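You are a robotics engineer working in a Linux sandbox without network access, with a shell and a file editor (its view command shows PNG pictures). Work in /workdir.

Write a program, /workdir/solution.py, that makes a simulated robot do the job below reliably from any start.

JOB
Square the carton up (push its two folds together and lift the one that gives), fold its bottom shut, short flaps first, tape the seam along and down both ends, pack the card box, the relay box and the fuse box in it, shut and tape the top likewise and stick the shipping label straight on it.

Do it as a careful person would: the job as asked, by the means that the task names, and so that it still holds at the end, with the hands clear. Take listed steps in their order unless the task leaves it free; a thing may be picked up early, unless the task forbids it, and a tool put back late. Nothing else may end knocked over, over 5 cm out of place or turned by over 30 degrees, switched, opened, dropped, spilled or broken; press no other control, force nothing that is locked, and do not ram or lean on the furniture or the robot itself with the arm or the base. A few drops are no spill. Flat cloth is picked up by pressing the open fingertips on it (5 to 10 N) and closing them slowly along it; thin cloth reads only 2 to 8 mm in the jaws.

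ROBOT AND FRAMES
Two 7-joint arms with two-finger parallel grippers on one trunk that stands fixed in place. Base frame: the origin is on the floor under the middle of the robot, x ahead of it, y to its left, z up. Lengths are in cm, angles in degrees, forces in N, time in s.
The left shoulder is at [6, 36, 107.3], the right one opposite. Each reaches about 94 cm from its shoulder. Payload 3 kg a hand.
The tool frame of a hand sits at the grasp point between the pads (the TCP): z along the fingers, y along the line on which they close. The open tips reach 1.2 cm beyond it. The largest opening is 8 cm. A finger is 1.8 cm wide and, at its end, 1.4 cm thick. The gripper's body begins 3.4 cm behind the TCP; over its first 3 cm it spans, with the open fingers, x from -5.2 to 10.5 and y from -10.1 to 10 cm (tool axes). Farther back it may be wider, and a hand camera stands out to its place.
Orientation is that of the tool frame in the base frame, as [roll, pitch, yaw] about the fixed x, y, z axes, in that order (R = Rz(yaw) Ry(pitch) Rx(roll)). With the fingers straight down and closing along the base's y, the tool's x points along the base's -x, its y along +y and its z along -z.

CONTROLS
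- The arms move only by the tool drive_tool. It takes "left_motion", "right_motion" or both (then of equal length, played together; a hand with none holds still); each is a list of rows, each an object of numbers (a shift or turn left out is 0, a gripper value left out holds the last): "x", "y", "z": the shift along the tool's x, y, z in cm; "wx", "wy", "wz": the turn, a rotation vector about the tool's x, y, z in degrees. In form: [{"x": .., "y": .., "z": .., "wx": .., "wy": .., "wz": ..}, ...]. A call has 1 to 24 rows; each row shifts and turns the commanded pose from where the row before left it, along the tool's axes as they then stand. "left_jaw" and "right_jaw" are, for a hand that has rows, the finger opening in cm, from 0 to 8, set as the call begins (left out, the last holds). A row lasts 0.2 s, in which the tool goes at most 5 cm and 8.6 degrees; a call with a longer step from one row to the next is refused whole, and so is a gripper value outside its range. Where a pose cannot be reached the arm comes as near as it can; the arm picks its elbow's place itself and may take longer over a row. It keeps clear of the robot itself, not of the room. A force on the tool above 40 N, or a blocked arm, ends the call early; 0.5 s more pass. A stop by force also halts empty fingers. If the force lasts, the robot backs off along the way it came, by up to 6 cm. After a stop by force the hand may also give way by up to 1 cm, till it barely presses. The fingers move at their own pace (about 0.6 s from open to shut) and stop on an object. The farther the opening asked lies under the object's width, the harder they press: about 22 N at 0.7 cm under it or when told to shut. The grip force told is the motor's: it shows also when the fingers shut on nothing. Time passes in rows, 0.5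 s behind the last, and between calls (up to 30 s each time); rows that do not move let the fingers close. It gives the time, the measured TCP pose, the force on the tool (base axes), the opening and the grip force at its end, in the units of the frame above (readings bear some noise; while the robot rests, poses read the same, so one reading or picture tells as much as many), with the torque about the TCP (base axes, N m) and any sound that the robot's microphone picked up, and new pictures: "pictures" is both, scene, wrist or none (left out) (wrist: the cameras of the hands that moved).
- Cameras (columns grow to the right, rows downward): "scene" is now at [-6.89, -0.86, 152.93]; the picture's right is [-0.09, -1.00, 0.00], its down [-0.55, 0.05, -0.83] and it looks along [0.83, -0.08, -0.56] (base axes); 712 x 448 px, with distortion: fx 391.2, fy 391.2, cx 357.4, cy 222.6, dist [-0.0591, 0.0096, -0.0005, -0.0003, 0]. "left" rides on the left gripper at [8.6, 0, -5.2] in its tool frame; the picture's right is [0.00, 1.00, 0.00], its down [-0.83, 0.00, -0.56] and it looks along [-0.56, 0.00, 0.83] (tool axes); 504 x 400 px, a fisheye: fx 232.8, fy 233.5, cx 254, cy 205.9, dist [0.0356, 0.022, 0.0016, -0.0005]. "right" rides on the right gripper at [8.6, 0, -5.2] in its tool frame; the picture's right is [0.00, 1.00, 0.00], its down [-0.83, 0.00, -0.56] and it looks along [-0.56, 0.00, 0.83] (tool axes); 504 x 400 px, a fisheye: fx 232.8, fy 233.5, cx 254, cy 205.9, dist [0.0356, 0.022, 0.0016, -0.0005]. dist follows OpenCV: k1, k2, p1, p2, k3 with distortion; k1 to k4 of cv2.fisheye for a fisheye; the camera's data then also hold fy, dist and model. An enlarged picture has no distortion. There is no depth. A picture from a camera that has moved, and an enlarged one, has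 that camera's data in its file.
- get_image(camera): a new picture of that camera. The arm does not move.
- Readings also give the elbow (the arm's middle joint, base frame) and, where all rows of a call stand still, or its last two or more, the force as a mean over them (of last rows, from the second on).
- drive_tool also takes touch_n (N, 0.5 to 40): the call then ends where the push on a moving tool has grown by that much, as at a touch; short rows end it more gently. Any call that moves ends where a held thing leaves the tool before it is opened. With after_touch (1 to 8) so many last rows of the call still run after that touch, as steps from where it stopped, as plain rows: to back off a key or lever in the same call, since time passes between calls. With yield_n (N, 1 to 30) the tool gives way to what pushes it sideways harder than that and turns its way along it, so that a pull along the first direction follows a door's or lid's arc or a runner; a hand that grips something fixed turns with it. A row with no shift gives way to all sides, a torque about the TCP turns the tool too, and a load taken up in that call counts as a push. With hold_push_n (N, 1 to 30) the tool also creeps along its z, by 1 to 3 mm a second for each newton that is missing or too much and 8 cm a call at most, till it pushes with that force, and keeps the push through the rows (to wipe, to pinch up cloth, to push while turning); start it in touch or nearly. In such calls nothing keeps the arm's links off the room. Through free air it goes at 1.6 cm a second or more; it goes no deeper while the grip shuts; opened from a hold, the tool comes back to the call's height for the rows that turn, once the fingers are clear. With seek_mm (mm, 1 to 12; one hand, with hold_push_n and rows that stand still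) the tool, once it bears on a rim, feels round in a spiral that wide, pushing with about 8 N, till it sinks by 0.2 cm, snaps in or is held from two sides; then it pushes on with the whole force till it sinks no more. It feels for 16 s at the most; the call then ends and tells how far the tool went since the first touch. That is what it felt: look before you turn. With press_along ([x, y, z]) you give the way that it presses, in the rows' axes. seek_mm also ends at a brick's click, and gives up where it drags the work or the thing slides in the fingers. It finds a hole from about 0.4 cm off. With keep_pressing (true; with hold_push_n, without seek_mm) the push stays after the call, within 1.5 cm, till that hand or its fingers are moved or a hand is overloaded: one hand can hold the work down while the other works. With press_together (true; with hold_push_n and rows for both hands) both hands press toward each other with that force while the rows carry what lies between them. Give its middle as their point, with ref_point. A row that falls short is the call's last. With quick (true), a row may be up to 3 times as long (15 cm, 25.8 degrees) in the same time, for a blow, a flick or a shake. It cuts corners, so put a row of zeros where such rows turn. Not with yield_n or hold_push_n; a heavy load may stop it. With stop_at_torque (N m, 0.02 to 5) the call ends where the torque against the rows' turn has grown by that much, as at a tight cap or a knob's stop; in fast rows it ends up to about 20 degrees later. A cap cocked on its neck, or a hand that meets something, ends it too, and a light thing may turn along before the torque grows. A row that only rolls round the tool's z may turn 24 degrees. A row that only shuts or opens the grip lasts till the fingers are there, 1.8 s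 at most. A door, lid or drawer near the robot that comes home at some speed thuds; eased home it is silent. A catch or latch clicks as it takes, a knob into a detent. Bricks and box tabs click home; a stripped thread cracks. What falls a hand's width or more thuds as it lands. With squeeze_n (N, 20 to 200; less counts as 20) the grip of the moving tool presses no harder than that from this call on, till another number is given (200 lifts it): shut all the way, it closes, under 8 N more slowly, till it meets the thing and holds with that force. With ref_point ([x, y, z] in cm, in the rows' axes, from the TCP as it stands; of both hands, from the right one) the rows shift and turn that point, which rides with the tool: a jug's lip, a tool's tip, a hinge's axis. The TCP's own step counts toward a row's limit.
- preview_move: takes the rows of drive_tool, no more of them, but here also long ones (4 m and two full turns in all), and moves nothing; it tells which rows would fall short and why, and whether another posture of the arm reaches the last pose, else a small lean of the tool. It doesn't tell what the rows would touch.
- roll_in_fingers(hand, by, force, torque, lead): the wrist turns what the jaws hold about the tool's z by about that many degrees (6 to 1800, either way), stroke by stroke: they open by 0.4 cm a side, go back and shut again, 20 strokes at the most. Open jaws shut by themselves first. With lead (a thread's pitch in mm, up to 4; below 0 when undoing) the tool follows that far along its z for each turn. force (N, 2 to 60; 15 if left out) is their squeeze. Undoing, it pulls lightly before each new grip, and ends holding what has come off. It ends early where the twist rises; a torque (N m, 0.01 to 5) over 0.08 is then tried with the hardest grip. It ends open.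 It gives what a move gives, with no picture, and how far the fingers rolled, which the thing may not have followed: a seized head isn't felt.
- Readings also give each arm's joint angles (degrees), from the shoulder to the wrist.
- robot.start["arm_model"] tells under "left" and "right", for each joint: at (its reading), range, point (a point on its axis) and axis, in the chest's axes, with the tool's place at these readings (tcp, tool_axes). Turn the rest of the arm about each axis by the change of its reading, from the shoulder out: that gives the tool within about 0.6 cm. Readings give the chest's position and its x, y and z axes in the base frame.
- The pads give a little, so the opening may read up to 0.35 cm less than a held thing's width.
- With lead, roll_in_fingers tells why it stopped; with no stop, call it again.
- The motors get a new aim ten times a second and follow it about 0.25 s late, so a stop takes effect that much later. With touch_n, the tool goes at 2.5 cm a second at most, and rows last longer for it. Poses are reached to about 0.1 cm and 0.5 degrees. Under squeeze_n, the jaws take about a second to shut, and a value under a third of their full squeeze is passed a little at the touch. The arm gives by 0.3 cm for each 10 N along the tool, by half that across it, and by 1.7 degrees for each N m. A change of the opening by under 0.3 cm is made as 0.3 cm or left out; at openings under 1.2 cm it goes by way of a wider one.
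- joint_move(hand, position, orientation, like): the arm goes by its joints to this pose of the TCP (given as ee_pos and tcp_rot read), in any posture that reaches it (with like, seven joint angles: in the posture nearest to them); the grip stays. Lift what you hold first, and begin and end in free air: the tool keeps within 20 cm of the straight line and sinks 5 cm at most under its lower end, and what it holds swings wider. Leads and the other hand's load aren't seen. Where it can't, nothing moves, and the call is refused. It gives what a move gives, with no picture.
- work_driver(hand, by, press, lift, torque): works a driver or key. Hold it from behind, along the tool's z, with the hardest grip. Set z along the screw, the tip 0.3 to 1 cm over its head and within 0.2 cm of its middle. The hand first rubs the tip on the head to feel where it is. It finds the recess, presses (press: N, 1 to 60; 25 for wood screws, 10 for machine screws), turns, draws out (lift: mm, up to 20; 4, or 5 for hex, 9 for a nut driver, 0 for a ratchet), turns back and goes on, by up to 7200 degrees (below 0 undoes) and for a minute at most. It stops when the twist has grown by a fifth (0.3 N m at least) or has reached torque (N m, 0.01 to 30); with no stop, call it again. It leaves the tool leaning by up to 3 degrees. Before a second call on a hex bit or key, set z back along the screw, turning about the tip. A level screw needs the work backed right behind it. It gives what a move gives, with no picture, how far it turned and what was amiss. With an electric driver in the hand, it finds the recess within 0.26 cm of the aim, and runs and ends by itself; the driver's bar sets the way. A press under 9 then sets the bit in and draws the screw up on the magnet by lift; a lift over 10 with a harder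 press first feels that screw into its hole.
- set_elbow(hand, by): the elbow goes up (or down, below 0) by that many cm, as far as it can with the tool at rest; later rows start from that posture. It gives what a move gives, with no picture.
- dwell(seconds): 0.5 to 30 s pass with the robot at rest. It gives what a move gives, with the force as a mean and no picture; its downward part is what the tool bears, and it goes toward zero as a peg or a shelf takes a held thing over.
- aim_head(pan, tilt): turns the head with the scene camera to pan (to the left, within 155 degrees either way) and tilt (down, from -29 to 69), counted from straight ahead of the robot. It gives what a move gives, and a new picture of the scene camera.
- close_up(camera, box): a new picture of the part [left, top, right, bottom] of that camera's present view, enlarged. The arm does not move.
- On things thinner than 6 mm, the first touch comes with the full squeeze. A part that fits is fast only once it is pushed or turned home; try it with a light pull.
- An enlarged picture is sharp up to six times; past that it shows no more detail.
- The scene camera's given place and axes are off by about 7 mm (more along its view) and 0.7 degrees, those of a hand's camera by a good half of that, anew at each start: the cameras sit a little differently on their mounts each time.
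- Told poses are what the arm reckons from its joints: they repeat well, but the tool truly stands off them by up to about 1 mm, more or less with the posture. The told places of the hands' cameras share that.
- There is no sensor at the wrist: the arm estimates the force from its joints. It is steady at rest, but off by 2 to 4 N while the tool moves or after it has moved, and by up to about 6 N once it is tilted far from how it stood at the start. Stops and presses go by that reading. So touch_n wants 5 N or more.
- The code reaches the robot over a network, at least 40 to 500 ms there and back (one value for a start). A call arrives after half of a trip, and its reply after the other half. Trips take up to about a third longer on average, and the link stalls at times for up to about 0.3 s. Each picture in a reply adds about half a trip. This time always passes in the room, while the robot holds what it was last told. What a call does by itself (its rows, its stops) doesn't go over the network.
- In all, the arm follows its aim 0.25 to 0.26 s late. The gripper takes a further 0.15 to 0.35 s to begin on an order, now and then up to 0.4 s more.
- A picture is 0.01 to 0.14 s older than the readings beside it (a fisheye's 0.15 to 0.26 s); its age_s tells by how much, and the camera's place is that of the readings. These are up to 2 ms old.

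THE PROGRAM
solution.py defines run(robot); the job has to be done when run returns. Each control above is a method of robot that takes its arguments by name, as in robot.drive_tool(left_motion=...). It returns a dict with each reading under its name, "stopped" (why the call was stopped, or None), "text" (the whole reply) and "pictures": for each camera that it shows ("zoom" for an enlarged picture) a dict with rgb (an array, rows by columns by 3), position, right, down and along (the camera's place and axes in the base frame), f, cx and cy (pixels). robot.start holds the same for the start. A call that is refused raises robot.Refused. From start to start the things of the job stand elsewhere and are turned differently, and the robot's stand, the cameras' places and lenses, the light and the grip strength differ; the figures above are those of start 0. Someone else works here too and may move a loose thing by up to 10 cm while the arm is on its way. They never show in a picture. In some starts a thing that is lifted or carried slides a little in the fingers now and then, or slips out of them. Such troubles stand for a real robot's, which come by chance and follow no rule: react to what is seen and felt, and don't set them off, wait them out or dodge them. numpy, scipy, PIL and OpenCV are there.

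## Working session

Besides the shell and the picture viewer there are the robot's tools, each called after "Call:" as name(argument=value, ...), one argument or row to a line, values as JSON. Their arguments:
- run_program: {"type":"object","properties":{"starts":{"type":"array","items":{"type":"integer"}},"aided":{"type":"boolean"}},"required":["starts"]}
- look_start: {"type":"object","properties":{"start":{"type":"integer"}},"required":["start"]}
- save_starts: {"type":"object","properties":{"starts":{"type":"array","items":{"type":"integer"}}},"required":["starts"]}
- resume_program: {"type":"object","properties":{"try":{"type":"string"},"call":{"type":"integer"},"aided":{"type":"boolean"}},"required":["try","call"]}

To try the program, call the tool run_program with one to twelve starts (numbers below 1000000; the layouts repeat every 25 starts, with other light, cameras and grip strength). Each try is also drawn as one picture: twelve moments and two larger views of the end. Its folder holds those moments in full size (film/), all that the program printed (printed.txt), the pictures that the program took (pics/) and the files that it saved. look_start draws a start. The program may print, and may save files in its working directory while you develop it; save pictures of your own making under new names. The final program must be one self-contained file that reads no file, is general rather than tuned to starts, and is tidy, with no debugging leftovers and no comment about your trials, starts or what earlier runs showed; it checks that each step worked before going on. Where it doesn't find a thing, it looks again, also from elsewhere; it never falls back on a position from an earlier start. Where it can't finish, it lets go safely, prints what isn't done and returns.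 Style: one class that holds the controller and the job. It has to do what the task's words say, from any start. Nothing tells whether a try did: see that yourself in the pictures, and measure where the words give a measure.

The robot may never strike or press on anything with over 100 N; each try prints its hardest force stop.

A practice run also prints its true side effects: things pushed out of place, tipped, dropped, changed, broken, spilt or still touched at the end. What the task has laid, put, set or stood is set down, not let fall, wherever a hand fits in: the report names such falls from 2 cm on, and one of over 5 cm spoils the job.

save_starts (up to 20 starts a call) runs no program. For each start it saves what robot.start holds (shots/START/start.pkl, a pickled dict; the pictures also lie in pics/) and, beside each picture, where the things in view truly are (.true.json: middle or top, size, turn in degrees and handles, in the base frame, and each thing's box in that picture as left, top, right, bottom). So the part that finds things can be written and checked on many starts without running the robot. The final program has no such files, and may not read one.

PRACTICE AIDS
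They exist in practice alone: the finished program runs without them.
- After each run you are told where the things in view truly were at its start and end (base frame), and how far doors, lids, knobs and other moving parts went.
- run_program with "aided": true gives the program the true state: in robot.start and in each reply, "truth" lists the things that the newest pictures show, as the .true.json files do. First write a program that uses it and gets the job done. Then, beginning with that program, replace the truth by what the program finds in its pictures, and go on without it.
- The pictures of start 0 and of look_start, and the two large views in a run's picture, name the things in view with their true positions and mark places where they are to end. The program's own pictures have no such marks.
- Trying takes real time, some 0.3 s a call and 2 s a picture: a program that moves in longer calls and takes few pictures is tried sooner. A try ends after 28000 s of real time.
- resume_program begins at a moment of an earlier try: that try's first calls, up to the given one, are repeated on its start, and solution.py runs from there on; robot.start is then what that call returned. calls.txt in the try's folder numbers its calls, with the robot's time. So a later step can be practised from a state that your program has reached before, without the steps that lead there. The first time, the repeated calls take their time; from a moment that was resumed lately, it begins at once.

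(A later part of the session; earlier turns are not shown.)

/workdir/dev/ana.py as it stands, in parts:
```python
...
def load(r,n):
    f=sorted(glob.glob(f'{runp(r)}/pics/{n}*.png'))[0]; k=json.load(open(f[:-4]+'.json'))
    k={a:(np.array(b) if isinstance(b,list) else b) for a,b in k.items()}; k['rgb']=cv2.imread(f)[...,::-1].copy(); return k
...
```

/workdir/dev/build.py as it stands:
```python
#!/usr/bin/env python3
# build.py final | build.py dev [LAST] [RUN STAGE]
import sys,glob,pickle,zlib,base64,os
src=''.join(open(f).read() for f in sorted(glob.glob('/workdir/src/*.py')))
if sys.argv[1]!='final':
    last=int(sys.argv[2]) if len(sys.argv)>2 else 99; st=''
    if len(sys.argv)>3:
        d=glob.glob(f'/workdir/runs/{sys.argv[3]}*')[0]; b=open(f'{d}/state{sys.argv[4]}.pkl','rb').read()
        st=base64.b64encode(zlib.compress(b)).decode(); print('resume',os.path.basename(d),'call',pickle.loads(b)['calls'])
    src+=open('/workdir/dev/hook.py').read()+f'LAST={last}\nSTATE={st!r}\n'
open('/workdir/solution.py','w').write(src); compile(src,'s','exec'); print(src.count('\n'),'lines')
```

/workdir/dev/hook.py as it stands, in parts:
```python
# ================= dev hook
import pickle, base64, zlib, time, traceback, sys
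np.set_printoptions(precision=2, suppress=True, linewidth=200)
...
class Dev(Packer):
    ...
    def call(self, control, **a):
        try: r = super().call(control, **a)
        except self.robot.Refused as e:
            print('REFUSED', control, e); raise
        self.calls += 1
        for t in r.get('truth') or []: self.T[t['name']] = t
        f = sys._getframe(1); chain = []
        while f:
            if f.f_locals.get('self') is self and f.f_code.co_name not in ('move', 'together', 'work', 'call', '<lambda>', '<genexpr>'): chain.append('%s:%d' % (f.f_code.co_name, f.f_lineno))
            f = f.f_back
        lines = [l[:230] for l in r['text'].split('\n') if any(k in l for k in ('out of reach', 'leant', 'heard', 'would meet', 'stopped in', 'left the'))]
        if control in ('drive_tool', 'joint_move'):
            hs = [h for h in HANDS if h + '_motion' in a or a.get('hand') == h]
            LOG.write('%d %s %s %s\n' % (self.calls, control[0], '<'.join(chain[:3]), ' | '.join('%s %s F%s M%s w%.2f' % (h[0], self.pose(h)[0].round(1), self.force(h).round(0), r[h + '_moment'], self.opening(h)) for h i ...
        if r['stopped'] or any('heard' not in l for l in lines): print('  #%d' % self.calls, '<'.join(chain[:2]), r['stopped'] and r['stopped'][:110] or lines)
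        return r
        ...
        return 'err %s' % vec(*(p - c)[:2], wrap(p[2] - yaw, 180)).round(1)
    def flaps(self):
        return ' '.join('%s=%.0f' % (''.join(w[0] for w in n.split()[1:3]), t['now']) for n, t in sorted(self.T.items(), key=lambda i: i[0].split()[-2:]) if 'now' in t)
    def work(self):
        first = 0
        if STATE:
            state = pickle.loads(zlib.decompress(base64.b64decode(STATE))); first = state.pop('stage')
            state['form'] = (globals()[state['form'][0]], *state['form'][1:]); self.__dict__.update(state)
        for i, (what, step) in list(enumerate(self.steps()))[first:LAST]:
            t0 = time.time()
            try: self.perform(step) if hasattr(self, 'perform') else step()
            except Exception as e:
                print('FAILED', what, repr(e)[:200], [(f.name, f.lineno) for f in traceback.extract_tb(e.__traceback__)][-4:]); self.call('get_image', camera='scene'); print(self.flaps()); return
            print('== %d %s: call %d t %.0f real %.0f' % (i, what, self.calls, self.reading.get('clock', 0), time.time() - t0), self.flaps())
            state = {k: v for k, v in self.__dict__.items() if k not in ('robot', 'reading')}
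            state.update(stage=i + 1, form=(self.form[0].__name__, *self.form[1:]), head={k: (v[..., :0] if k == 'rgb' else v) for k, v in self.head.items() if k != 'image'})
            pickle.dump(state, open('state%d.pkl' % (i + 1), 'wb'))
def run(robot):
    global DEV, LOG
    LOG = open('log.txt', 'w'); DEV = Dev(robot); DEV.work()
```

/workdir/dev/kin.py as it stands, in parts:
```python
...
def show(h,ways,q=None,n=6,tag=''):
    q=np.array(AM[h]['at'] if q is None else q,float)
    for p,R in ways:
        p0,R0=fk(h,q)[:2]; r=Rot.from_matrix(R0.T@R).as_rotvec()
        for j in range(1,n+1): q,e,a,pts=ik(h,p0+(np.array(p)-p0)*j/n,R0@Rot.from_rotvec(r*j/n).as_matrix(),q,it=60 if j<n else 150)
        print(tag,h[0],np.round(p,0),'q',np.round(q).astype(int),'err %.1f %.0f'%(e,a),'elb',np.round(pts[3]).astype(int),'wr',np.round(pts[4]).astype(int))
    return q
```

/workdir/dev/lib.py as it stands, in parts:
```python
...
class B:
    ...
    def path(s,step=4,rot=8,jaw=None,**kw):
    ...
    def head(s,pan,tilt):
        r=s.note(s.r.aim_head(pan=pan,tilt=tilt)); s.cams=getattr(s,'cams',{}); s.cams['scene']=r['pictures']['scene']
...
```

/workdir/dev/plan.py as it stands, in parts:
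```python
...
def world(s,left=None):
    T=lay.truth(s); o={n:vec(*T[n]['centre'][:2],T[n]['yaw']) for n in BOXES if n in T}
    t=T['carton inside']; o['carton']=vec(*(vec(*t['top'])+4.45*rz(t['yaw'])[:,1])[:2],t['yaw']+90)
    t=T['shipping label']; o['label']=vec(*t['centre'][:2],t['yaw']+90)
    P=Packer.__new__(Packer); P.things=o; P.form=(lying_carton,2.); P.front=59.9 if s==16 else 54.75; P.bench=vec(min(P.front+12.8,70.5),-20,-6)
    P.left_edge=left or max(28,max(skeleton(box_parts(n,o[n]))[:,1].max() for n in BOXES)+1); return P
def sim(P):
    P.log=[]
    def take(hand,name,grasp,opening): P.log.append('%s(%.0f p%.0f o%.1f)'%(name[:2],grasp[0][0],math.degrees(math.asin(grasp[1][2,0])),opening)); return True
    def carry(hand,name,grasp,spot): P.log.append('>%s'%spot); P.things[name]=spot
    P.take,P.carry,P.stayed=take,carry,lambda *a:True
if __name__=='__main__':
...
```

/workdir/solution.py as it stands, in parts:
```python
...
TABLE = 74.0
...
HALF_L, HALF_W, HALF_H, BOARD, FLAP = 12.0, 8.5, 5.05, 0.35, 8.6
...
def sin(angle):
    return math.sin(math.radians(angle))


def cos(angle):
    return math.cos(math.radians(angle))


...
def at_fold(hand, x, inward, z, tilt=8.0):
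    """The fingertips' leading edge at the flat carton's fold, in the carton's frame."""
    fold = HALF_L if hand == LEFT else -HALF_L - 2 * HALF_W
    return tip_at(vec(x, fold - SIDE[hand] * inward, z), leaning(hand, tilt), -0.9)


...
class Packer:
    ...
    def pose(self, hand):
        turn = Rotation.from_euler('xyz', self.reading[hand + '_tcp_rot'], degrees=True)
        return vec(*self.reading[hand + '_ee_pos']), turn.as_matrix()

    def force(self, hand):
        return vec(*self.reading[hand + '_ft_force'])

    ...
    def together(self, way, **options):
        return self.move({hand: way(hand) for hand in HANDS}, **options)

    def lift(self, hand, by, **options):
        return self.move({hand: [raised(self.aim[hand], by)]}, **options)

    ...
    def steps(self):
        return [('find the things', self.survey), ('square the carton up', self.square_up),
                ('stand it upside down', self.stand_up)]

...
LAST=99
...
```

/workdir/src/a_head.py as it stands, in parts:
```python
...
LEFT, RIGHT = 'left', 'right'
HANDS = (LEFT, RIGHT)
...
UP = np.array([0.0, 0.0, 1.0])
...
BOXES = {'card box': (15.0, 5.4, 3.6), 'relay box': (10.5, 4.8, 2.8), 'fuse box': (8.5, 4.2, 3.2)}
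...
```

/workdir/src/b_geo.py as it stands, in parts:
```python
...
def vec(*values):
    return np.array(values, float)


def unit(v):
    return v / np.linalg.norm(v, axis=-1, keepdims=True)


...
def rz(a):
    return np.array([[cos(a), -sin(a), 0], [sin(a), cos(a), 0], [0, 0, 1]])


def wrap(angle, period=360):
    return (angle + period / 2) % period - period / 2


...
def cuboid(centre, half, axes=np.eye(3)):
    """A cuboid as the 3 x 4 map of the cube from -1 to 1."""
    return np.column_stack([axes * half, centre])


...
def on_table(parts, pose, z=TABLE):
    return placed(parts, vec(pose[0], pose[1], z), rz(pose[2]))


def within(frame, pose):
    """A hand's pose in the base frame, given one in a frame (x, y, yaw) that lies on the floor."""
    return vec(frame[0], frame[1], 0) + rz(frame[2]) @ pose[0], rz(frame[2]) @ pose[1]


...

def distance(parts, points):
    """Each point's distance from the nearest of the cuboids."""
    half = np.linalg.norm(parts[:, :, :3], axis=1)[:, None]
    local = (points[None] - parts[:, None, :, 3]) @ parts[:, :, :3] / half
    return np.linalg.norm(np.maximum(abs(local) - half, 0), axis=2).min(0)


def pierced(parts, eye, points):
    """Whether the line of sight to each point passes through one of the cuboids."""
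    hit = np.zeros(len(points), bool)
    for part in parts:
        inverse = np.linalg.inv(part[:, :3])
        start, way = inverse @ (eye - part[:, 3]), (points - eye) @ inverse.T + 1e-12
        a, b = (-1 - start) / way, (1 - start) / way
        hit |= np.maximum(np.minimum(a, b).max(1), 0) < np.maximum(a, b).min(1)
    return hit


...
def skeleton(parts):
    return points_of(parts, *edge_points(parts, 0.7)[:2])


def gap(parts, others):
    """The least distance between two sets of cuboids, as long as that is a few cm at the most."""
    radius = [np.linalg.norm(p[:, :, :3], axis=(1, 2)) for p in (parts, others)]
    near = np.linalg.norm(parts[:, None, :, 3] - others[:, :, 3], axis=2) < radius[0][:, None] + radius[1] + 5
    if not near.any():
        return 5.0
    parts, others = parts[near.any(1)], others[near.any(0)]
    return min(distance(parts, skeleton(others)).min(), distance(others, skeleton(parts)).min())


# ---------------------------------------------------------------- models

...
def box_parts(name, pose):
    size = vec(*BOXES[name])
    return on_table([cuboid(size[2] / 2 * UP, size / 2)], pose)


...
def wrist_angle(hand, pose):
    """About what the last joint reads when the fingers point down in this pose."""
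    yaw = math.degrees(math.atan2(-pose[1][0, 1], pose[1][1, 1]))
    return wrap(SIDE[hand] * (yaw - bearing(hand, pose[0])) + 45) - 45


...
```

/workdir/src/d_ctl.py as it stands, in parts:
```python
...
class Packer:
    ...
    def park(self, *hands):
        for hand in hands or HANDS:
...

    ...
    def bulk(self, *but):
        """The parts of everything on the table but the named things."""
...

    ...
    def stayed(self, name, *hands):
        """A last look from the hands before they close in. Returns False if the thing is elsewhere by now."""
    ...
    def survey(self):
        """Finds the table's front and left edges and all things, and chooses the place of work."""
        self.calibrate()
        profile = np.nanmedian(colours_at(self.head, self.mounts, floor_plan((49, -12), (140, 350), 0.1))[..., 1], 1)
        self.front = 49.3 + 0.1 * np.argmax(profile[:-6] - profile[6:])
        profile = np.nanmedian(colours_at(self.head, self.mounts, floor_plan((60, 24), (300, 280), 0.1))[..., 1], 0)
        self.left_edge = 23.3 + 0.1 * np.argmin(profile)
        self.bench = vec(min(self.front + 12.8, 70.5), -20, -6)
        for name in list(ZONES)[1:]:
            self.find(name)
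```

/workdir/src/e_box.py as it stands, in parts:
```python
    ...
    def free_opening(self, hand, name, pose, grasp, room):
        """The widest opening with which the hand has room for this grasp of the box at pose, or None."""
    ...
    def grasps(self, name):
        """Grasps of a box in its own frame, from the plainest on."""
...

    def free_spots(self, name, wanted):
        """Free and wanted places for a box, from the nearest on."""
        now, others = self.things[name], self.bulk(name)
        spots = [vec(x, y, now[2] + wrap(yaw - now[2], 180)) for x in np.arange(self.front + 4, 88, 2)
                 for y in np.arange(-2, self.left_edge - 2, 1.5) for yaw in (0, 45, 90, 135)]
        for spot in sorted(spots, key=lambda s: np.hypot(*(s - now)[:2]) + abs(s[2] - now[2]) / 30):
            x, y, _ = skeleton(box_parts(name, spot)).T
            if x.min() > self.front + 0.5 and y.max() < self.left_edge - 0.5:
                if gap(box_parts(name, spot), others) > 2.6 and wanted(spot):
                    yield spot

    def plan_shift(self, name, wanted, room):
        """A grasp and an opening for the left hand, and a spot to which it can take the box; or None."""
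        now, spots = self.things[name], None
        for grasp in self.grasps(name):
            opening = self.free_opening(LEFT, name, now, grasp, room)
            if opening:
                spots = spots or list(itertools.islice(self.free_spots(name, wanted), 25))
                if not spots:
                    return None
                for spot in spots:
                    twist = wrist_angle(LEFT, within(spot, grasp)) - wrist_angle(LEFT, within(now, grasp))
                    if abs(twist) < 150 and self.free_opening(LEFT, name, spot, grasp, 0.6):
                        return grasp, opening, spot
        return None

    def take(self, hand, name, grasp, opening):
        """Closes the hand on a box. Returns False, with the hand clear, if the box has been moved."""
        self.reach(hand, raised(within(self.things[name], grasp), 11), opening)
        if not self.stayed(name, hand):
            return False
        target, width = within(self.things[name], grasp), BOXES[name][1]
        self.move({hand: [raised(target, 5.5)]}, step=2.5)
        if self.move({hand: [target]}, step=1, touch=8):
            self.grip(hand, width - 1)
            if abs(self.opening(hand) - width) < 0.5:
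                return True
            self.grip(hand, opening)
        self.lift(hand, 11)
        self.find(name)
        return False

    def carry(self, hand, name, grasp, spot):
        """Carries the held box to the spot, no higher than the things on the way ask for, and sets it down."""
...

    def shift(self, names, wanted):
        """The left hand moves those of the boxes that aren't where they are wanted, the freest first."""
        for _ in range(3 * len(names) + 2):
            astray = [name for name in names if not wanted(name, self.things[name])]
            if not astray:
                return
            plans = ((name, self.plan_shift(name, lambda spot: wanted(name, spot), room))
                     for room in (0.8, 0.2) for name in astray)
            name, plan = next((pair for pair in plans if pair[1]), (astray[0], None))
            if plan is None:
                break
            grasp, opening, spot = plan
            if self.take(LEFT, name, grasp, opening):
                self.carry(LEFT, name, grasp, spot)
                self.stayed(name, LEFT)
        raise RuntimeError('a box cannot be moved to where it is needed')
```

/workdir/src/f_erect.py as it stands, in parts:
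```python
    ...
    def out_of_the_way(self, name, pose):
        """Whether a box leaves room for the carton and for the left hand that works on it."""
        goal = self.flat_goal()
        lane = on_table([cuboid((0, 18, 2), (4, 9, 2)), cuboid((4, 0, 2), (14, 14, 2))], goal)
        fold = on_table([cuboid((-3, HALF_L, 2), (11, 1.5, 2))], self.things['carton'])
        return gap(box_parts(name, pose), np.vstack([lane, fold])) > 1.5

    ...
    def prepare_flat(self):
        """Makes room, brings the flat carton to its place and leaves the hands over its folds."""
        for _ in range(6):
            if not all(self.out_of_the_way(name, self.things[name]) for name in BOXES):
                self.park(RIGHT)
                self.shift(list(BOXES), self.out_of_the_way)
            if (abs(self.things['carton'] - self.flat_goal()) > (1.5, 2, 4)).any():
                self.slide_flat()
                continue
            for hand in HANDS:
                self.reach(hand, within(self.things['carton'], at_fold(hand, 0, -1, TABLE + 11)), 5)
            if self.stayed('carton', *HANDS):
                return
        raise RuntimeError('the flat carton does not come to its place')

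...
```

```bash
cd /workdir; python3 - <<'E'
p='/workdir/src/b_geo.py'; s=open(p).read()
i=s.index('def distance('); j=s.index('def pierced(')
s=s[:i]+'''def gap(parts, others):
    """The least distance between two sets of cuboids, or a little less; below 0 where they overlap."""
    a, b = (np.swapaxes(p, 2, 3) for p in np.broadcast_arrays(parts[:, None], others[None]))
    edges = np.concatenate([a[:, :, :3], b[:, :, :3]], 2)
    crossed = np.cross(a[:, :, :3, None], b[:, :, None, :3]).reshape(*a.shape[:2], 9, 3)
    ways = np.swapaxes(unit(np.concatenate([edges, crossed], 2) + 1e-9), 2, 3)
    return (abs((a - b)[:, :, 3:] @ ways) - abs(edges @ ways).sum(2, keepdims=True)).max(3).min()


'''+s[j:]
i=s.rindex('def gap('); j=s.index('# ---------------------------------------------------------------- models')
s=s[:i]+s[j:]
open(p,'w').write(s)
p='/workdir/src/d_ctl.py'; s=open(p).read()
s=s.replace("self.front = 49.3 +","self.front = 49 +"); open(p,'w').write(s)
p='/workdir/src/e_box.py'; s=open(p).read()
i=s.index('    def free_spots('); j=s.index('    def plan_shift(')
s=s[:i]+'''    def free_spots(self, name, wanted):
        """Wanted places for a box that leave room for the fingers, from the handiest on."""
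        now, others, size = self.things[name], self.bulk(name), vec(*BOXES[name])
        spots = [vec(x, y, now[2] + wrap(yaw - now[2], 180)) for x in np.arange(self.front + 3, 90, 1.5)
                 for y in np.arange(self.left_edge - 3, -2, -1.5) for yaw in (0, 45, 90, 135)]
        for spot in sorted(spots, key=lambda s: np.hypot(*(s - now)[:2]) + abs(s[2] - now[2]) / 30 + max(s[0] - 70, 0)):
            x, y, _ = abs(rz(spot[2])) @ size / 2
            if spot[0] - x > self.front - 1 and spot[1] + y < self.left_edge:
                if gap(on_table([cuboid(UP, size / 2 + (0, 1.5, 0))], spot), others) > 1.2 and wanted(spot):
                    yield spot

'''+s[j:]
s=s.replace("wanted), 25))","wanted), 60))")
open(p,'w').write(s)
p='/workdir/dev/plan.py'; s=open(p).read()
s=s.replace("P.left_edge=left or max(28,max(skeleton(box_parts(n,o[n]))[:,1].max() for n in BOXES)+1)","P.left_edge=[38,33,38,38,38,38,38,43,28,28,43,38,38,33,38,33,33,33,33,28,38,38,38,28,38][s]-.3"); open(p,'w').write(s)
E
python3 dev/plan.py
```

```text
0 ok 0.4s re(-2 p0 o8.0) >[  59.   15. -180.] fu(-3 p42 o8.0) >[73. 14. 45.]
1 ok 0.3s ca(0 p0 o8.0) >[  65.   24. -180.] fu(0 p0 o8.0) >[ 68.  15. 180.]
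2 ok 0.3s ca(-2 p0 o6.3) >[62. 24. 45.] re(0 p0 o8.0) >[74.  6.  0.]
3 ok 0.3s ca(0 p0 o7.4) >[73. 17.  0.] re(-4 p16 o5.7) >[74.  8.  0.]
4 ok 0.2s ca(0 p0 o8.0) >[ 59.  21. -90.] re(0 p0 o6.8) >[ 71.  12. -90.]
5 ok 0.1s re(-2 p0 o5.7) >[74. 11.  0.]
6 ok 0.3s ca(0 p0 o8.0) >[ 74.  12. -45.] fu(0 p0 o8.0) >[  59.   15. -180.]
7 ok 0.1s ca(0 p0 o8.0) >[62. 20. 45.]
8 ok 0.2s ca(0 p0 o8.0) >[  67.   16. -180.] re(0 p0 o8.0) >[74.  2.  0.]
9 FAIL 0.1s fu(0 p0 o8.0) >[ 71.   5. -90.]
10 ok 0.1s ca(0 p0 o8.0) >[58. 29. 90.]
11 ok 0.3s ca(0 p0 o7.4) >[70. 30.  0.] re(0 p0 o5.7) >[ 71.   8. -90.]
12 ok 0.2s ca(0 p0 o8.0) >[62. 26.  0.]
13 ok 0.3s ca(0 p0 o7.4) >[ 79.  12. -45.] re(0 p0 o8.0) >[58. 19. 90.]
14 ok 0.3s ca(0 p0 o8.0) >[ 58.  21. -90.] re(0 p0 o8.0) >[68. 32.  0.]
15 ok 0.3s ca(0 p0 o8.0) >[ 65.  30. 180.] re(0 p0 o8.0) >[ 71.   9. -90.]
16 ok 0.1s ca(0 p0 o8.0) >[ 78.   7. -90.]
17 ok 0.2s ca(-2 p0 o8.0) >[62. 16.  0.] re(0 p0 o8.0) >[ 71.   6. -90.]
18 ok 0.2s ca(0 p16 o8.0) >[64. 16.  0.] re(0 p0 o8.0) >[74.  3.  0.]
19 ok 0.2s ca(0 p0 o7.4) >[62. 19.  0.] re(0 p0 o8.0) >[74.  2.  0.]
20 ok 0.1s ca(0 p0 o8.0) >[70. 27.  0.]
21 ok 0.3s ca(0 p0 o8.0) >[64. 26.  0.] re(0 p0 o8.0) >[64. 15.  0.]
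22 ok 0.4s ca(-4 p0 o8.0) >[59. 27. 90.] re(0 p0 o8.0) >[ 70.  15. 180.]
23 ok 0.2s ca(0 p16 o8.0) >[62. 16.  0.] re(0 p0 o8.0) >[74.  2.  0.]
24 ok 0.3s ca(0 p0 o7.4) >[65. 23. 90.] fu(0 p0 o8.0) >[71.  9. 90.]
```

```bash
cd /workdir; python3 - <<'E'
p='/workdir/src/e_box.py'; s=open(p).read()
i=s.index('    def plan_shift('); j=s.index('    def take(')
s=s[:i]+'''    def plan_shift(self, names, wanted):
        """The easiest way to take one of the boxes to a spot where it is wanted: hand, box, grasp, opening, spot."""
        spots = {name: list(itertools.islice(self.free_spots(name, wanted), 150)) for name in names}
        for room, hand, name in itertools.product((0.8, 0.2), HANDS, names):
            now = self.things[name]
            for grasp in self.grasps(name):
                opening = self.free_opening(hand, name, now, grasp, room)
                for spot in spots[name] if opening else ():
                    twist = wrist_angle(hand, within(spot, grasp)) - wrist_angle(hand, within(now, grasp))
                    if abs(twist) < 150 and self.free_opening(hand, name, spot, grasp, 0.6):
                        return hand, name, grasp, opening, spot
        raise RuntimeError(f'there is no way to move the {names[0]}')

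'''+s[j:]
s=s.replace("> 1.2 and wanted(spot)","> 1.2 and wanted(name, spot)")
i=s.index('    def shift(')
s=s[:i]+'''    def shift(self, names, wanted):
        """Moves those of the boxes that aren't where they are wanted(name, pose)."""
        for _ in range(3 * len(names) + 2):
            astray = [name for name in names if not wanted(name, self.things[name])]
            if not astray:
                return
            hand, name, grasp, opening, spot = self.plan_shift(astray, wanted)
            self.park(RIGHT if hand == LEFT else LEFT)
            if self.take(hand, name, grasp, opening):
                self.carry(hand, name, grasp, spot)
                self.stayed(name, hand)
        raise RuntimeError('a box does not stay where it is needed')

'''
open(p,'w').write(s)
p='/workdir/src/f_erect.py'; s=open(p).read()
s=s.replace('''            if not all(self.out_of_the_way(name, self.things[name]) for name in BOXES):
                self.park(RIGHT)
                self.shift(list(BOXES), self.out_of_the_way)
''','''            self.shift(list(BOXES), self.out_of_the_way)
''')
s=s.replace("cuboid((4, 0, 2), (14, 14, 2))","cuboid((1, 0, 2), (14, 18, 2))")
open(p,'w').write(s)
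p='/workdir/dev/plan.py'; s=open(p).read()
s=s.replace("'%s(%.0f p%.0f o%.1f)'%(name[:2],","'%s(%.0f p%.0f o%.1f)'%(hand[0].upper()+name[:2],").replace("P.take,P.carry,P.stayed=take,carry,lambda *a:True","P.take,P.carry,P.stayed=take,carry,lambda *a:True; P.park=P.stayed"); open(p,'w').write(s)
E
python3 dev/plan.py; dev/build.py dev
```

```text
0 ok 0.6s Lre(-2 p0 o8.0) >[  59.   15. -180.] Lfu(-3 p42 o8.0) >[73. 14. 45.]
1 ok 0.4s Lca(0 p0 o8.0) >[  65.   24. -180.] Lfu(0 p0 o8.0) >[ 68.  15. 180.]
2 ok 0.5s Lca(-2 p0 o6.3) >[62. 24. 45.] Lre(0 p0 o8.0) >[74.  6.  0.]
3 ok 0.5s Lca(0 p0 o7.4) >[73. 17.  0.] Lre(-4 p16 o5.7) >[74.  8.  0.]
4 ok 0.4s Lca(0 p0 o8.0) >[ 59.  21. -90.] Lre(0 p0 o6.8) >[ 71.  12. -90.]
5 ok 0.2s Lre(-2 p0 o5.7) >[74. 11.  0.]
6 ok 0.4s Lca(0 p0 o8.0) >[ 74.  12. -45.] Lfu(0 p0 o8.0) >[  59.   15. -180.]
7 ok 0.2s Lca(0 p0 o8.0) >[62. 20. 45.]
8 ok 0.4s Lca(0 p0 o8.0) >[  67.   16. -180.] Lre(0 p0 o8.0) >[62. 25.  0.]
9 ok 0.4s Lfu(0 p0 o8.0) >[ 71.   8. -90.] Rca(-6 p0 o8.0) >[68. 20. 45.]
10 ok 0.2s Lca(0 p0 o8.0) >[58. 29. 90.]
11 ok 0.5s Lca(0 p0 o7.4) >[70. 30.  0.] Lre(0 p0 o5.7) >[74.  9.  0.]
12 ok 0.2s Lca(0 p0 o8.0) >[62. 26.  0.]
13 ok 0.4s Lca(0 p0 o7.4) >[ 79.  12. -45.] Lre(0 p0 o8.0) >[58. 19. 90.]
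14 ok 0.5s Lca(0 p0 o8.0) >[ 58.  21. -90.] Lre(0 p0 o8.0) >[68. 32.  0.]
15 ok 0.5s Lca(0 p0 o8.0) >[ 65.  30. 180.] Lre(0 p0 o8.0) >[ 71.  10. -90.]
16 ok 0.1s Lca(0 p0 o8.0) >[ 79.  12. -45.]
17 ok 0.4s Lca(-2 p0 o8.0) >[62. 16.  0.] Lre(0 p0 o8.0) >[74.  7.  0.]
18 ok 0.4s Lca(0 p16 o8.0) >[64. 16.  0.] Lre(0 p0 o8.0) >[65. 25.  0.]
19 ok 0.4s Lca(0 p0 o7.4) >[62. 19.  0.] Lre(0 p0 o8.0) >[80. 25.  0.]
20 ok 0.2s Lca(0 p0 o8.0) >[70. 27.  0.]
21 ok 0.5s Lca(0 p0 o8.0) >[64. 26.  0.] Lre(0 p0 o8.0) >[64. 15.  0.]
22 ok 0.6s Lca(-4 p0 o8.0) >[59. 27. 90.] Lre(0 p0 o8.0) >[ 70.  15. 180.]
23 ok 0.5s Lca(0 p16 o8.0) >[62. 16.  0.] Lre(0 p0 o8.0) >[74.  7.  0.]
24 ok 0.5s Lca(0 p0 o7.4) >[65. 23. 90.] Lfu(0 p0 o8.0) >[71.  9. 90.]
980 lines
```

Call:
run_program(
  starts=[0],
  aided=true,
)

```text
start 0: the program ran to its end; ended at 221 s after 140 calls; force stops 1, the hardest at 40 N; side effects: sp carton right is still touched; sp carton back is still touched; sp carton left is still touched; picture: runs/045_start0/film.png
truly, at the start (base frame, cm): card box middle [64.8, 27.5, 75.8], turned 29.0 degrees; carton inside top [72.0, -17.6, 82.8], turned -99.0 degrees; relay box middle [69.8, 1.3, 75.4], turned -180.0 degrees; fuse box middle [68.4, 10.9, 75.6], turned 76.0 degrees; shipping label middle [84.0, 4.9, 81.5], turned -79.0 degrees; carton back bottom flap middle [64.4, -33.5, 75.2], turned to 0.0 degrees (shut 90.0, open 0.0); carton front bottom flap middle [67.1, -16.8, 74.2], turned to 0.0 degrees (shut 90.0, open 0.0); carton right bottom flap middle [64.2, -37.0, 74.5], turned to -0.0 degrees (shut 90.0, open 0.0); carton left bottom flap middle [68.1, -13.3, 74.9], turned to 0.0 degrees (shut 90.0, open 0.0); carton back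 wall middle [73.6, -35.0, 75.2], turned to 178.0 degrees (shut 90.0, open 0.0); carton left wall middle [77.0, -14.8, 74.9], turned to 2.0 degrees (shut 90.0, open 0.0); label feeder middle [86.5, 5.4, 77.7], turned -79.0 degrees
truly, at the end (base frame, cm): carton middle [63.0, -20.3, 74.2], turned -90.0 degrees; card box middle [64.8, 27.5, 75.8], turned 29.0 degrees; relay box middle [74.4, 20.9, 75.4], turned 180.0 degrees; fuse box middle [62.5, 14.9, 75.6], turned 0.0 degrees; shipping label middle [84.0, 4.9, 81.5], turned -79.0 degrees; carton left wall middle [62.9, -12.1, 82.0], turned to 61.9 degrees (shut 90.0, open 0.0); carton right wall middle [63.1, -36.4, 81.8], turned to 61.9 degrees (shut 90.0, open 0.0); carton left top flap middle [71.9, -12.0, 82.0], turned to -0.0 degrees (shut 90.0, open 0.0); carton left bottom flap middle [53.9, -12.2, 82.0], turned to 0.1 degrees (shut 90.0, open 0.0); carton right top flap middle [72.1, -36.4, 81.8], turned to 0.0 degrees (shut 90.0, open 0.0); carton right bottom flap middle [54.1, -36.5, 81.8], turned to 0.0 degrees (shut 90.0, open 0.0); carton back wall middle [63.1, -28.3, 89.6], turned to 118.1 degrees (shut 90.0, open 0.0); carton back top flap middle [72.4, -28.2, 89.6], turned to 0.0 degrees (shut 90.0, open 0.0); carton back bottom flap middle [53.7, -28.3, 89.6], turned to 0.0 degrees (shut 90.0, open 0.0); carton front top flap middle [72.4, -20.2, 74.2], turned to 0.0 degrees (shut 90.0, open 0.0); carton front bottom flap middle [53.6, -20.4, 74.2], turned to 0.0 degrees (shut 90.0, open 0.0)
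truly, parts that move: carton back bottom flap turns from 90 (shut) to 0 (open) degrees: 0 at the start, 0 to 0 on the way, 0 at the end; carton front bottom flap turns from 90 (shut) to 0 (open) degrees: 0 at the start, 0 to 0 on the way, 0 at the end; carton right bottom flap turns from 90 (shut) to 0 (open) degrees: -0 at the start, -0 to -0 on the way, 0 at the end; carton left bottom flap turns from 90 (shut) to 0 (open) degrees: 0 at the start, 0 to 0.1 on the way, 0.1 at the end; carton back wall turns from 90 (shut) to 0 (open) degrees: 178 at the start, 53.4 to 178 on the way, 118.1 at the end; carton left wall turns from 90 (shut) to 0 (open) degrees: 2 at the start, 2 to 126.6 on the way, 61.9 at the end; carton back top flap turns from 90 (shut) to 0 (open) degrees: 0 at the start, 0 to 0 on the way, 0 at the end; carton front top flap turns from 90 (shut) to 0 (open) degrees: 0 at the start, 0 to 0.1 on the way, 0 at the end
   search [ 76.8 -18.6 -10. ] 0.94
   search [ 76.4 -18.6 -10. ] 0.90
   fit calibrate r+r+r+l+l+l [  0.23  76.3  -18.29  -9.56] 1.00 
   fit calibrate s [0.1  0.2  0.14 0.03] 1.00 
   search [84.   4.8 10. ] 0.76
   fit label s [83.93  4.72 10.41] 1.00 err [-0.1 -0.2 -0.6]
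   search [ 86. -62.   0.] 0.87
   fit gun s [ 86.   -62.04   0.11] 0.96 err [-0.2 -0.   0.1]
   search [68.6 10.8 80. ] 0.81
   fit fuse box s [68.48 10.82 75.67] 1.00 err [ 0.1 -0.1 -0.3]
   search [69.4  1.2  0. ] 0.87
   fit relay box s [69.7   1.21  0.02] 1.00 err [-0.1 -0.1  0. ]
   search [65.  27.2 30. ] 0.57
   fit card box s [64.92 27.36 28.81] 0.79 err [ 0.1 -0.1 -0.2]
== 0 find the things: call 29 t 40 real 34 bw=178 bb=0 fb=0 rb=-0 lb=0 lw=2 bt=0 ft=0 lt=0
   fit relay box l [69.76  1.34 -0.09] 1.00 err [-0.   0.  -0.1]
  #38 carry:775<shift:789 stopped in row 2 (left hand): the force on the tool changed by as much as was asked; the commanded pose now li
   fit relay box l [74.37 20.94 -0.2 ] 1.00 err [-0.   0.  -0.2]
   fit fuse box l [68.35 10.8  75.51] 1.00 err [-0.1 -0.1 -0.5]
  #52 carry:775<shift:789 stopped in row 2 (left hand): the force on the tool changed by as much as was asked; the commanded pose now li
   fit fuse box l [62.38 14.84 -0.24] 1.00 err [-0.1 -0.1 -0.2]
   fit carton l+r [ 76.36 -18.33  -9.59] 1.00 err [-0.  -0.  -0.6]
   fit carton l+r [ 60.46 -15.79   6.2 ] 1.00 err [-0.   0.   0.2]
   fit carton l+r [ 60.45 -15.81   6.14] 1.00 err [-0.  -0.   0.1]
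   fit carton l+r [ 62.71 -16.1    1.39] 1.00 err [ 0.  -0.  -0.6]
  #122 square_up:866 stopped in row 6 (right hand): the force on the tool changed by as much as was asked; the commanded pose now l
   fit square_up s [ 62.52 -19.69   0.9   60.85] 1.00 
== 1 square the carton up: call 128 t 199 real 128 bw=119 bb=0 fb=0 rb=0 lb=0 lw=61 rw=61 bt=0 ft=0 lt=-0 rt=0
   fit carton l+r [ 62.63 -19.7    1.27] 1.00 err [ 0.  -0.   0.3]
  #139 close_in:577<stand_up:898 stopped in row 7 (left hand): the force on the tool passed its limit at 40 N (the readings are from after the 
FAILED stand it upside down RuntimeError('stopped in row 7 (left hand): the force on the tool passed its limit at 40 N (the readings are from after the stop); the commanded pose is now the measured one') [('stand_up', 898), ('close_in', 577), ('together', 530), ('move', 524)]
bw=118 bb=0 fb=0 rb=0 lb=0 lw=62 rw=62 bt=0 ft=0 lt=-0 rt=0
```

```bash
cd /workdir; cat > dev/log.sh <<'E'
#!/bin/bash
# log.sh RUN from to
d=$(ls -d /workdir/runs/$1* | head -1); awk -v a=$2 -v b=$3 '/^[0-9]/{n=$1} n>=a&&n<=b' $d/log.txt | sed -e 's/  */ /g; s/\[ /[/g; s/ \]/]/g; s/\. / /g; s/\.\]/]/g; s/<[a-z_]*:[0-9]*<[a-z_]*:[0-9]* / /' | cut -c1-${4:-200}
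E
chmod +x dev/log.sh; dev/log.sh 045 60 140; tail -2 runs/045*/calls.txt
```

```text
60 j reach:552 r [71.2 -49 100] F[2 1 3] M[-0.43, 0.23, 0.36] w8.00
61 d reach:559 r [71.1 -48.9 86] F[1 1 -0] M[-0.15, 0.19, 0.25] w0.00
66 d slide_flat:822 l [67.8 -3 79] F[1 -0 -0] M[0.02, 0.2, -0.05] w0.00 | r [71.1 -48.9 79.1] F[-0 2 0] M[-0.3, -0.09, 0.15] w0.00
67 d slide_flat:823 l [67.8 -2.9 75.4] F[1 -0 1] M[-0.03, 0.17, 0.18] w0.00 | r [71.1 -49 75.4] F[2 2 1] M[-0.49, 0.36, 0.22] w0.00
68 d close_in:577 l [67.6 -4 75.4] F[0 1 -1] M[-0.04, 0.28, 0.23] w0.00 | r [71.3 -48 75.4] F[0 2 -0] M[-0.34, -0.04, -0.01] w0.00
69 d close_in:577 l [67.6 -4.3 75.3] F[0 4 -1] M[-0.1, 0.24, 0.25] w0.00 | r [71.4 -47.7 75.3] F[-1 -2 0] M[-0.23, -0.12, 0.25] w0.00
70 d close_in:577 l [67.6 -4.4 75.3] F[0 6 -0] M[-0.04, 0.2, 0.25] w0.00 | r [71.4 -47.6 75.4] F[1 -5 2] M[-0.16, 0.21, 0.18] w0.00
71 d close_in:577 l [67.6 -4.4 75.3] F[-1 9 3] M[-0.06, 0.06, 0.32] w0.00 | r [71.5 -47.6 75.4] F[-0 -7 1] M[-0.28, -0.07, 0.18] w0.00
72 d slide_flat:826 l [52.4 -3.8 75.3] F[-0 7 1] M[0.02, 0.11, 0.17] w0.00 | r [63.4 -45.6 75.4] F[2 -6 1] M[-0.32, 0.1, 0.19] w0.00
73 d slide_flat:827 l [52.4 -2.3 75.4] F[0 -2 -1] M[0.33, 0.0, 0.28] w0.00 | r [63.4 -47.1 75.3] F[1 5 1] M[-0.46, 0.01, 0.19] w0.00
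74 d slide_flat:829 l [52.4 -2.3 86.3] F[-0 0 -2] M[-0.05, 0.17, 0.3] w0.00 | r [63.4 -47 86.4] F[1 1 -0] M[-0.2, 0.17, 0.29] w0.00
75 d reach:550 l [52.3 -2.3 100] F[1 0 -2] M[-0.08, 0.1, 0.22] w0.00
76 j reach:552 l [63.5 -1.9 100] F[-1 1 -1] M[-0.07, 0.0, 0.34] w0.00
77 d reach:559 l [63.3 -1.9 86.1] F[-1 -1 0] M[0.25, -0.01, 0.15] w4.96
78 d reach:550 r [63.4 -47 100] F[0 1 -1] M[-0.21, 0.16, 0.23] w0.00
79 j reach:552 r [63.4 -47.1 99.9] F[1 2 -1] M[-0.27, 0.27, 0.35] w0.00
80 d reach:559 r [63.4 -47.1 86] F[2 2 2] M[-0.18, 0.46, 0.14] w4.99
85 d reach:550 l [63.4 -1.9 100] F[-0 -0 -3] M[-0.05, 0.09, -0.02] w4.96
86 j reach:552 l [59 -1.8 100] F[0 2 -0] M[-0.25, 0.17, 0.17] w4.96
87 d reach:559 l [59 -1.8 86.1] F[0 -1 -2] M[0.07, 0.01, -0.05] w0.00
88 d reach:550 r [63.4 -47.1 100] F[0 2 0] M[-0.27, 0.22, 0.08] w4.99
89 j reach:552 r [63.9 -46.6 100] F[0 1 1] M[-0.14, 0.14, -0.03] w4.99
90 d reach:559 r [63.9 -46.6 86.1] F[1 2 1] M[-0.25, 0.16, 0.21] w0.00
95 d slide_flat:822 l [59 -1.9 79] F[0 -1 -0] M[0.03, 0.06, 0.3] w0.00 | r [63.8 -46.7 79] F[2 2 2] M[-0.22, 0.32, 0.28] w0.00
96 d slide_flat:823 l [58.9 -1.9 75.4] F[0 0 -1] M[0.05, 0.03, 0.05] w0.00 | r [63.8 -46.7 75.4] F[0 2 0] M[-0.36, 0.09, 0.14] w0.00
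97 d close_in:577 l [59 -2.8 75.3] F[3 1 -0] M[0.03, 0.23, -0.03] w0.00 | r [63.7 -45.6 75.3] F[-1 1 2] M[-0.19, -0.1, 0.02] w0.00
98 d close_in:577 l [59.2 -2.9 75.3] F[1 8 1] M[0.07, 0.22, 0.02] w0.00 | r [63.7 -45.6 75.4] F[1 -6 2] M[-0.21, 0.05, 0.03] w0.00
99 d close_in:577 l [59.2 -3 75.3] F[1 9 1] M[0.08, 0.19, 0.02] w0.00 | r [63.7 -45.6 75.4] F[1 -8 2] M[-0.19, 0.05, 0.06] w0.00
100 d slide_flat:826 l [63.5 -3 75.3] F[-1 8 1] M[0.1, -0.03, 0.04] w0.00 | r [63.4 -46 75.4] F[1 -6 -1] M[-0.45, 0.21, 0.25] w0.00
101 d slide_flat:827 l [63.4 -1.9 75.4] F[-0 -1 -2] M[-0.04, 0.1, -0.11] w0.00 | r [63.4 -47 75.3] F[2 1 2] M[-0.34, 0.27, 0.1] w0.00
102 d slide_flat:829 l [63.4 -1.9 86.4] F[-0 -1 -1] M[0.17, -0.01, 0.21] w0.00 | r [63.4 -47 86.4] F[3 2 3] M[-0.27, 0.3, 0.02] w0.00
103 d reach:550 l [63.4 -1.9 100] F[-0 1 -1] M[-0.1, -0.04, 0.17] w0.00
104 j reach:552 l [63.4 -2 100] F[-0 -0 0] M[0.04, -0.05, 0.18] w0.00
105 d reach:559 l [63.4 -2 86.1] F[-1 1 0] M[-0.11, 0.01, 0.06] w4.99
106 d reach:550 r [63.4 -47.1 100.1] F[1 0 0] M[-0.26, 0.27, 0.21] w0.00
107 j reach:552 r [63.4 -47 100] F[1 1 0] M[-0.23, 0.4, 0.11] w0.00
108 d reach:559 r [63.4 -47.1 86.1] F[-1 2 1] M[-0.19, -0.05, 0.09] w5.02
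113 d square_up:860 l [62.4 -2.1 79.4] F[1 0 -1] M[-0.06, 0.15, 0.08] w4.99 | r [63.6 -47.1 80.1] F[2 3 1] M[-0.35, 0.2, 0.16] w5.02
114 d square_up:861 l [62.4 -2 75.4] F[1 -2 1] M[0.25, 0.19, 0.24] w4.99 | r [63.5 -47.1 76] F[3 0 0] M[0.14, 0.37, 0.32] w5.02
115 d close_in:577<square_up:863 l [62.5 -3.1 75.4] F[-0 0 -2] M[-0.03, 0.13, 0.16] w4.99 | r [63.4 -46.2 76.1] F[2 -0 -2] M[-0.09, 0.23, 0.1] w5.02
116 d close_in:577<square_up:863 l [62.6 -3.2 75.3] F[-0 11 -1] M[0.07, 0.06, 0.06] w4.96 | r [63.5 -46.1 76.2] F[1 -9 -1] M[-0.05, 0.02, 0.34] w5.02
117 d close_in:577<square_up:863 l [62.8 -3.2 75.3] F[-1 23 0] M[-0.07, 0.1, -0.14] w4.99 | r [63.4 -46.1 76.2] F[2 -19 -0] M[-0.6, 0.41, 0.4] w5.02
118 d close_in:577<square_up:863 l [62.8 -3.2 75.3] F[-2 27 1] M[0.0, 0.08, -0.19] w4.99 | r [63.5 -46.1 76.3] F[1 -24 0] M[-0.44, 0.24, 0.39] w5.02
119 d lift:533<square_up:864 r [63.4 -45.7 79.3] F[1 -18 1] M[-0.2, 0.13, 0.35] w5.02
120 d square_up:865 l [62.6 -2.1 75.5] F[-0 15 -0] M[-1.12, 0.39, -0.2] w4.99 | r [63.2 -28.2 92.3] F[1 -4 16] M[-0.33, 0.35, 0.06] w5.02
121 d square_up:865 l [62.5 -2.6 75.5] F[-1 5 1] M[-0.37, 0.16, -0.17] w4.99 | r [62.9 -25.9 91.1] F[2 -1 0] M[-0.27, 0.06, 0.34] w5.02
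122 d square_up:866 r [63 -24.6 90.8] F[2 -2 3] M[-0.29, 0.15, 0.24] w5.02
 > stopped in row 6 (right hand): the force on the tool changed by as much as was asked; the commanded pose now lies on the row's line, as far along as the tool got
123 d square_up:867 l [62.4 1.5 79.7] F[-0 -4 0] M[0.18, 0.15, 0.12] w4.99 | r [63 -24.4 98.8] F[2 2 -1] M[-0.36, 0.19, 0.11] w5.02
124 d reach:550 l [62.4 2 100] F[2 -1 -2] M[0.01, 0.36, 0.03] w4.99
125 j reach:552 l [42 52 110] F[1 -2 -1] M[0.21, 0.22, 0.2] w4.99
126 d reach:550 r [62.9 -24.5 100] F[1 3 -0] M[-0.26, 0.25, 0.03] w5.02
127 j reach:552 r [42 -60 110] F[1 1 -0] M[-0.08, 0.08, 0.01] w5.02
129 j reach:552 l [62.3 -3.4 100] F[0 2 -1] M[-0.13, 0.04, 0.11] w4.99
130 d reach:559 l [62.2 -3.4 100] F[0 2 -1] M[-0.12, 0.03, 0.11] w6.97
131 j reach:552 r [63.1 -48.5 100] F[-0 -0 2] M[0.03, -0.05, 0.26] w5.02
132 d reach:559 r [63.1 -48.5 99.9] F[-1 0 2] M[-0.18, -0.04, 0.16] w7.01
137 d hands_beside:886<stand_up:897 l [62.4 -8.4 91.3] F[1 1 -2] M[-0.28, 0.15, 0.01] w6.97 | r [63.2 -43.5 91.2] F[5 6 4] M[-0.32, 0.37, 0.77] w7.01
138 d hands_beside:887<stand_up:897 l [62.3 -8.4 85.2] F[2 -1 0] M[-0.07, 0.27, 0.13] w6.97 | r [63.2 -43.5 85.2] F[3 5 3] M[-0.34, 0.41, 0.76] w7.01
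139 d close_in:577<stand_up:898 l [63 -10.2 85.2] F[-2 4 3] M[-0.04, 0.35, 0.35] w6.88 | r [63.2 -41.2 85.8] F[4 2 4] M[0.24, 0.56, 0.53] w7.07
 > stopped in row 7 (left hand): the force on the tool passed its limit at 40 N (the readings are from after the stop); the commanded pose is now the measured one
139 220.4 s drive_tool
140 220.6 s get_image
```

View /workdir/runs/045_start0/film.png

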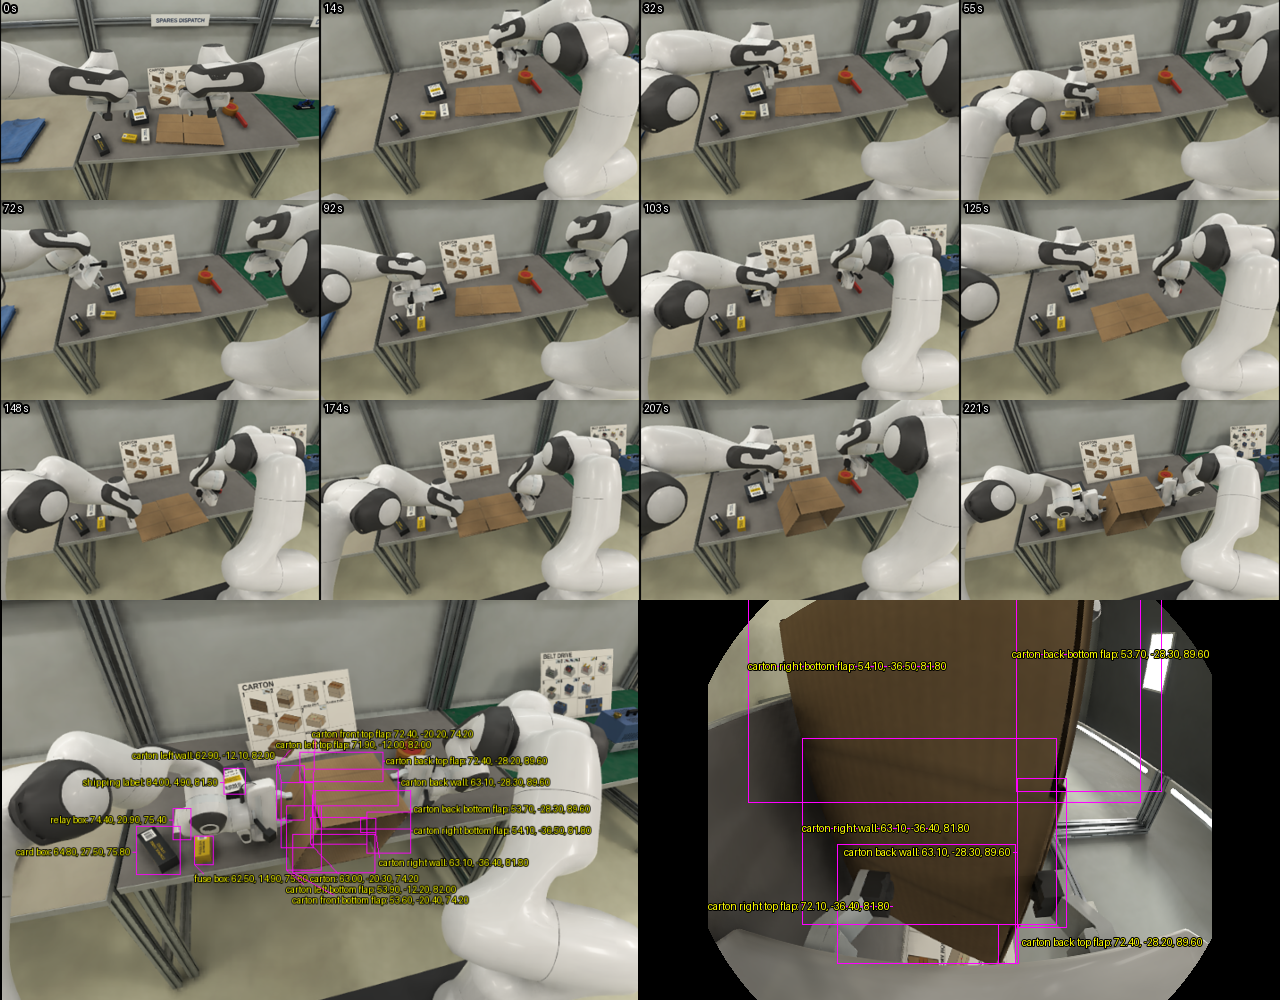

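```bash
cd /workdir; python3 - <<'E'
p='/workdir/dev/hook.py'; s=open(p).read()
s=s.replace("        self.calls += 1\n","        self.calls += 1; AT[self.calls] = copy.deepcopy({k: self.__dict__[k] for k in self.__dict__ if k not in ('robot', 'reading', 'head', 'heard', 'form')}); AT[self.calls]['form'] = (self.form[0].__name__, *self.form[1:])\n        if control == 'joint_move': AT[self.calls]['aim'][a['hand']] = self.pose(a['hand'])\n")
s=s.replace("import pickle,","AT = {}\nimport copy, pickle,")
s=s.replace("        for i, (what, step) in list(enumerate(self.steps()))[first:LAST]:","        for i, (what, step) in list(enumerate(self.steps()))[first:LAST] if EXP is None else [(first, ('exp', lambda: EXP(self)))]:")
s=s.replace("DEV = Dev(robot); DEV.work()","DEV = Dev(robot); DEV.work()\n    pickle.dump((AT, {k: (v[..., :0] if k == 'rgb' else v) for k, v in DEV.head.items() if k != 'image'}), open('at.pkl', 'wb'))\nEXP = None")
s=s.replace("    def flaps(self):","    def show(self, tag='', cam='scene'):\n        self.T.clear(); self.call('get_image', camera=cam); t = self.T.get('carton', {})\n        print(tag, ' | '.join('%s F%s' % (self.pose(h)[0].round(1), self.force(h).round(0)) for h in HANDS), self.flaps(), t.get('centre'), t.get('yaw'))\n    def flaps(self):")
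open(p,'w').write(s)
E
cat > dev/build.py <<'E'
#!/usr/bin/env python3
# build.py final | dev [LAST] [RUN STAGE] | exp RUN CALL < snippet (defines EXP(self))
import sys,glob,pickle,zlib,base64,os
src=''.join(open(f).read() for f in sorted(glob.glob('/workdir/src/*.py'))); a=sys.argv
enc=lambda st:base64.b64encode(zlib.compress(pickle.dumps(st))).decode()
run=lambda n:sorted(glob.glob(f'/workdir/runs/{n}*'))[0]
if a[1]=='exp':
    d=run(a[2]); n=int(a[3])
    if os.path.exists(d+'/at.pkl'): at,head=pickle.load(open(d+'/at.pkl','rb')); st=dict(at[n],head=head,stage=0)
    else: st=pickle.load(open(d+'/state1.pkl','rb')); st['calls']=n; del st['aim']
    src+=open('/workdir/dev/hook.py').read()+f'LAST=99\nSTATE={enc(st)!r}\n'+sys.stdin.read(); print('resume',os.path.basename(d),'call',n)
elif a[1]=='dev':
    last=int(a[2]) if len(a)>2 else 99; s=''
    if len(a)>3:
        d=run(a[3]); st=pickle.load(open(f'{d}/state{a[4]}.pkl','rb')); s=enc(st); print('resume',os.path.basename(d),'call',st['calls'])
    src+=open('/workdir/dev/hook.py').read()+f'LAST={last}\nSTATE={s!r}\n'
open('/workdir/solution.py','w').write(src); compile(src,'s','exec'); print(src.count('\n'),'lines')
E
dev/build.py exp 045 119 <<'E'
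def EXP(self):
    flat=self.things['carton']=vec(62.71,-16.1,1.39)
    def swung(hand, angle):
        if hand == LEFT:
            tilt = np.interp(angle, (45, 60, 75), (8, 15, 20))
            return at_fold(hand, 0, np.interp(angle,(80,88,102),(0,-1.5,-14)), TABLE + 0.3 + 0.015 * tilt+np.interp(angle,(88,102),(0,4)), tilt)
        r = 2*HALF_W-np.interp(angle, (22, 60, 90), (0, .8,.6))
        return at_fold(hand, 0, 2 * HALF_W -r*cos(angle) - BOARD * sin(angle), TABLE + BOARD * (1 - cos(angle)) + r * sin(angle))
    self.together(lambda hand: [swung(hand, angle) for angle in range(18, 61, 7)], frame=flat, step=1.2); self.show(60)
    for a in (74,81,88,95,102,109,116,123,130,135,139,130,120,105,90,80,70):
        self.together(lambda hand: [swung(hand, a)], frame=flat, step=1.2); self.show(a)
    self.lift(RIGHT,6); self.show()
E
```

```text
resume 045_start0 call 119
999 lines
```

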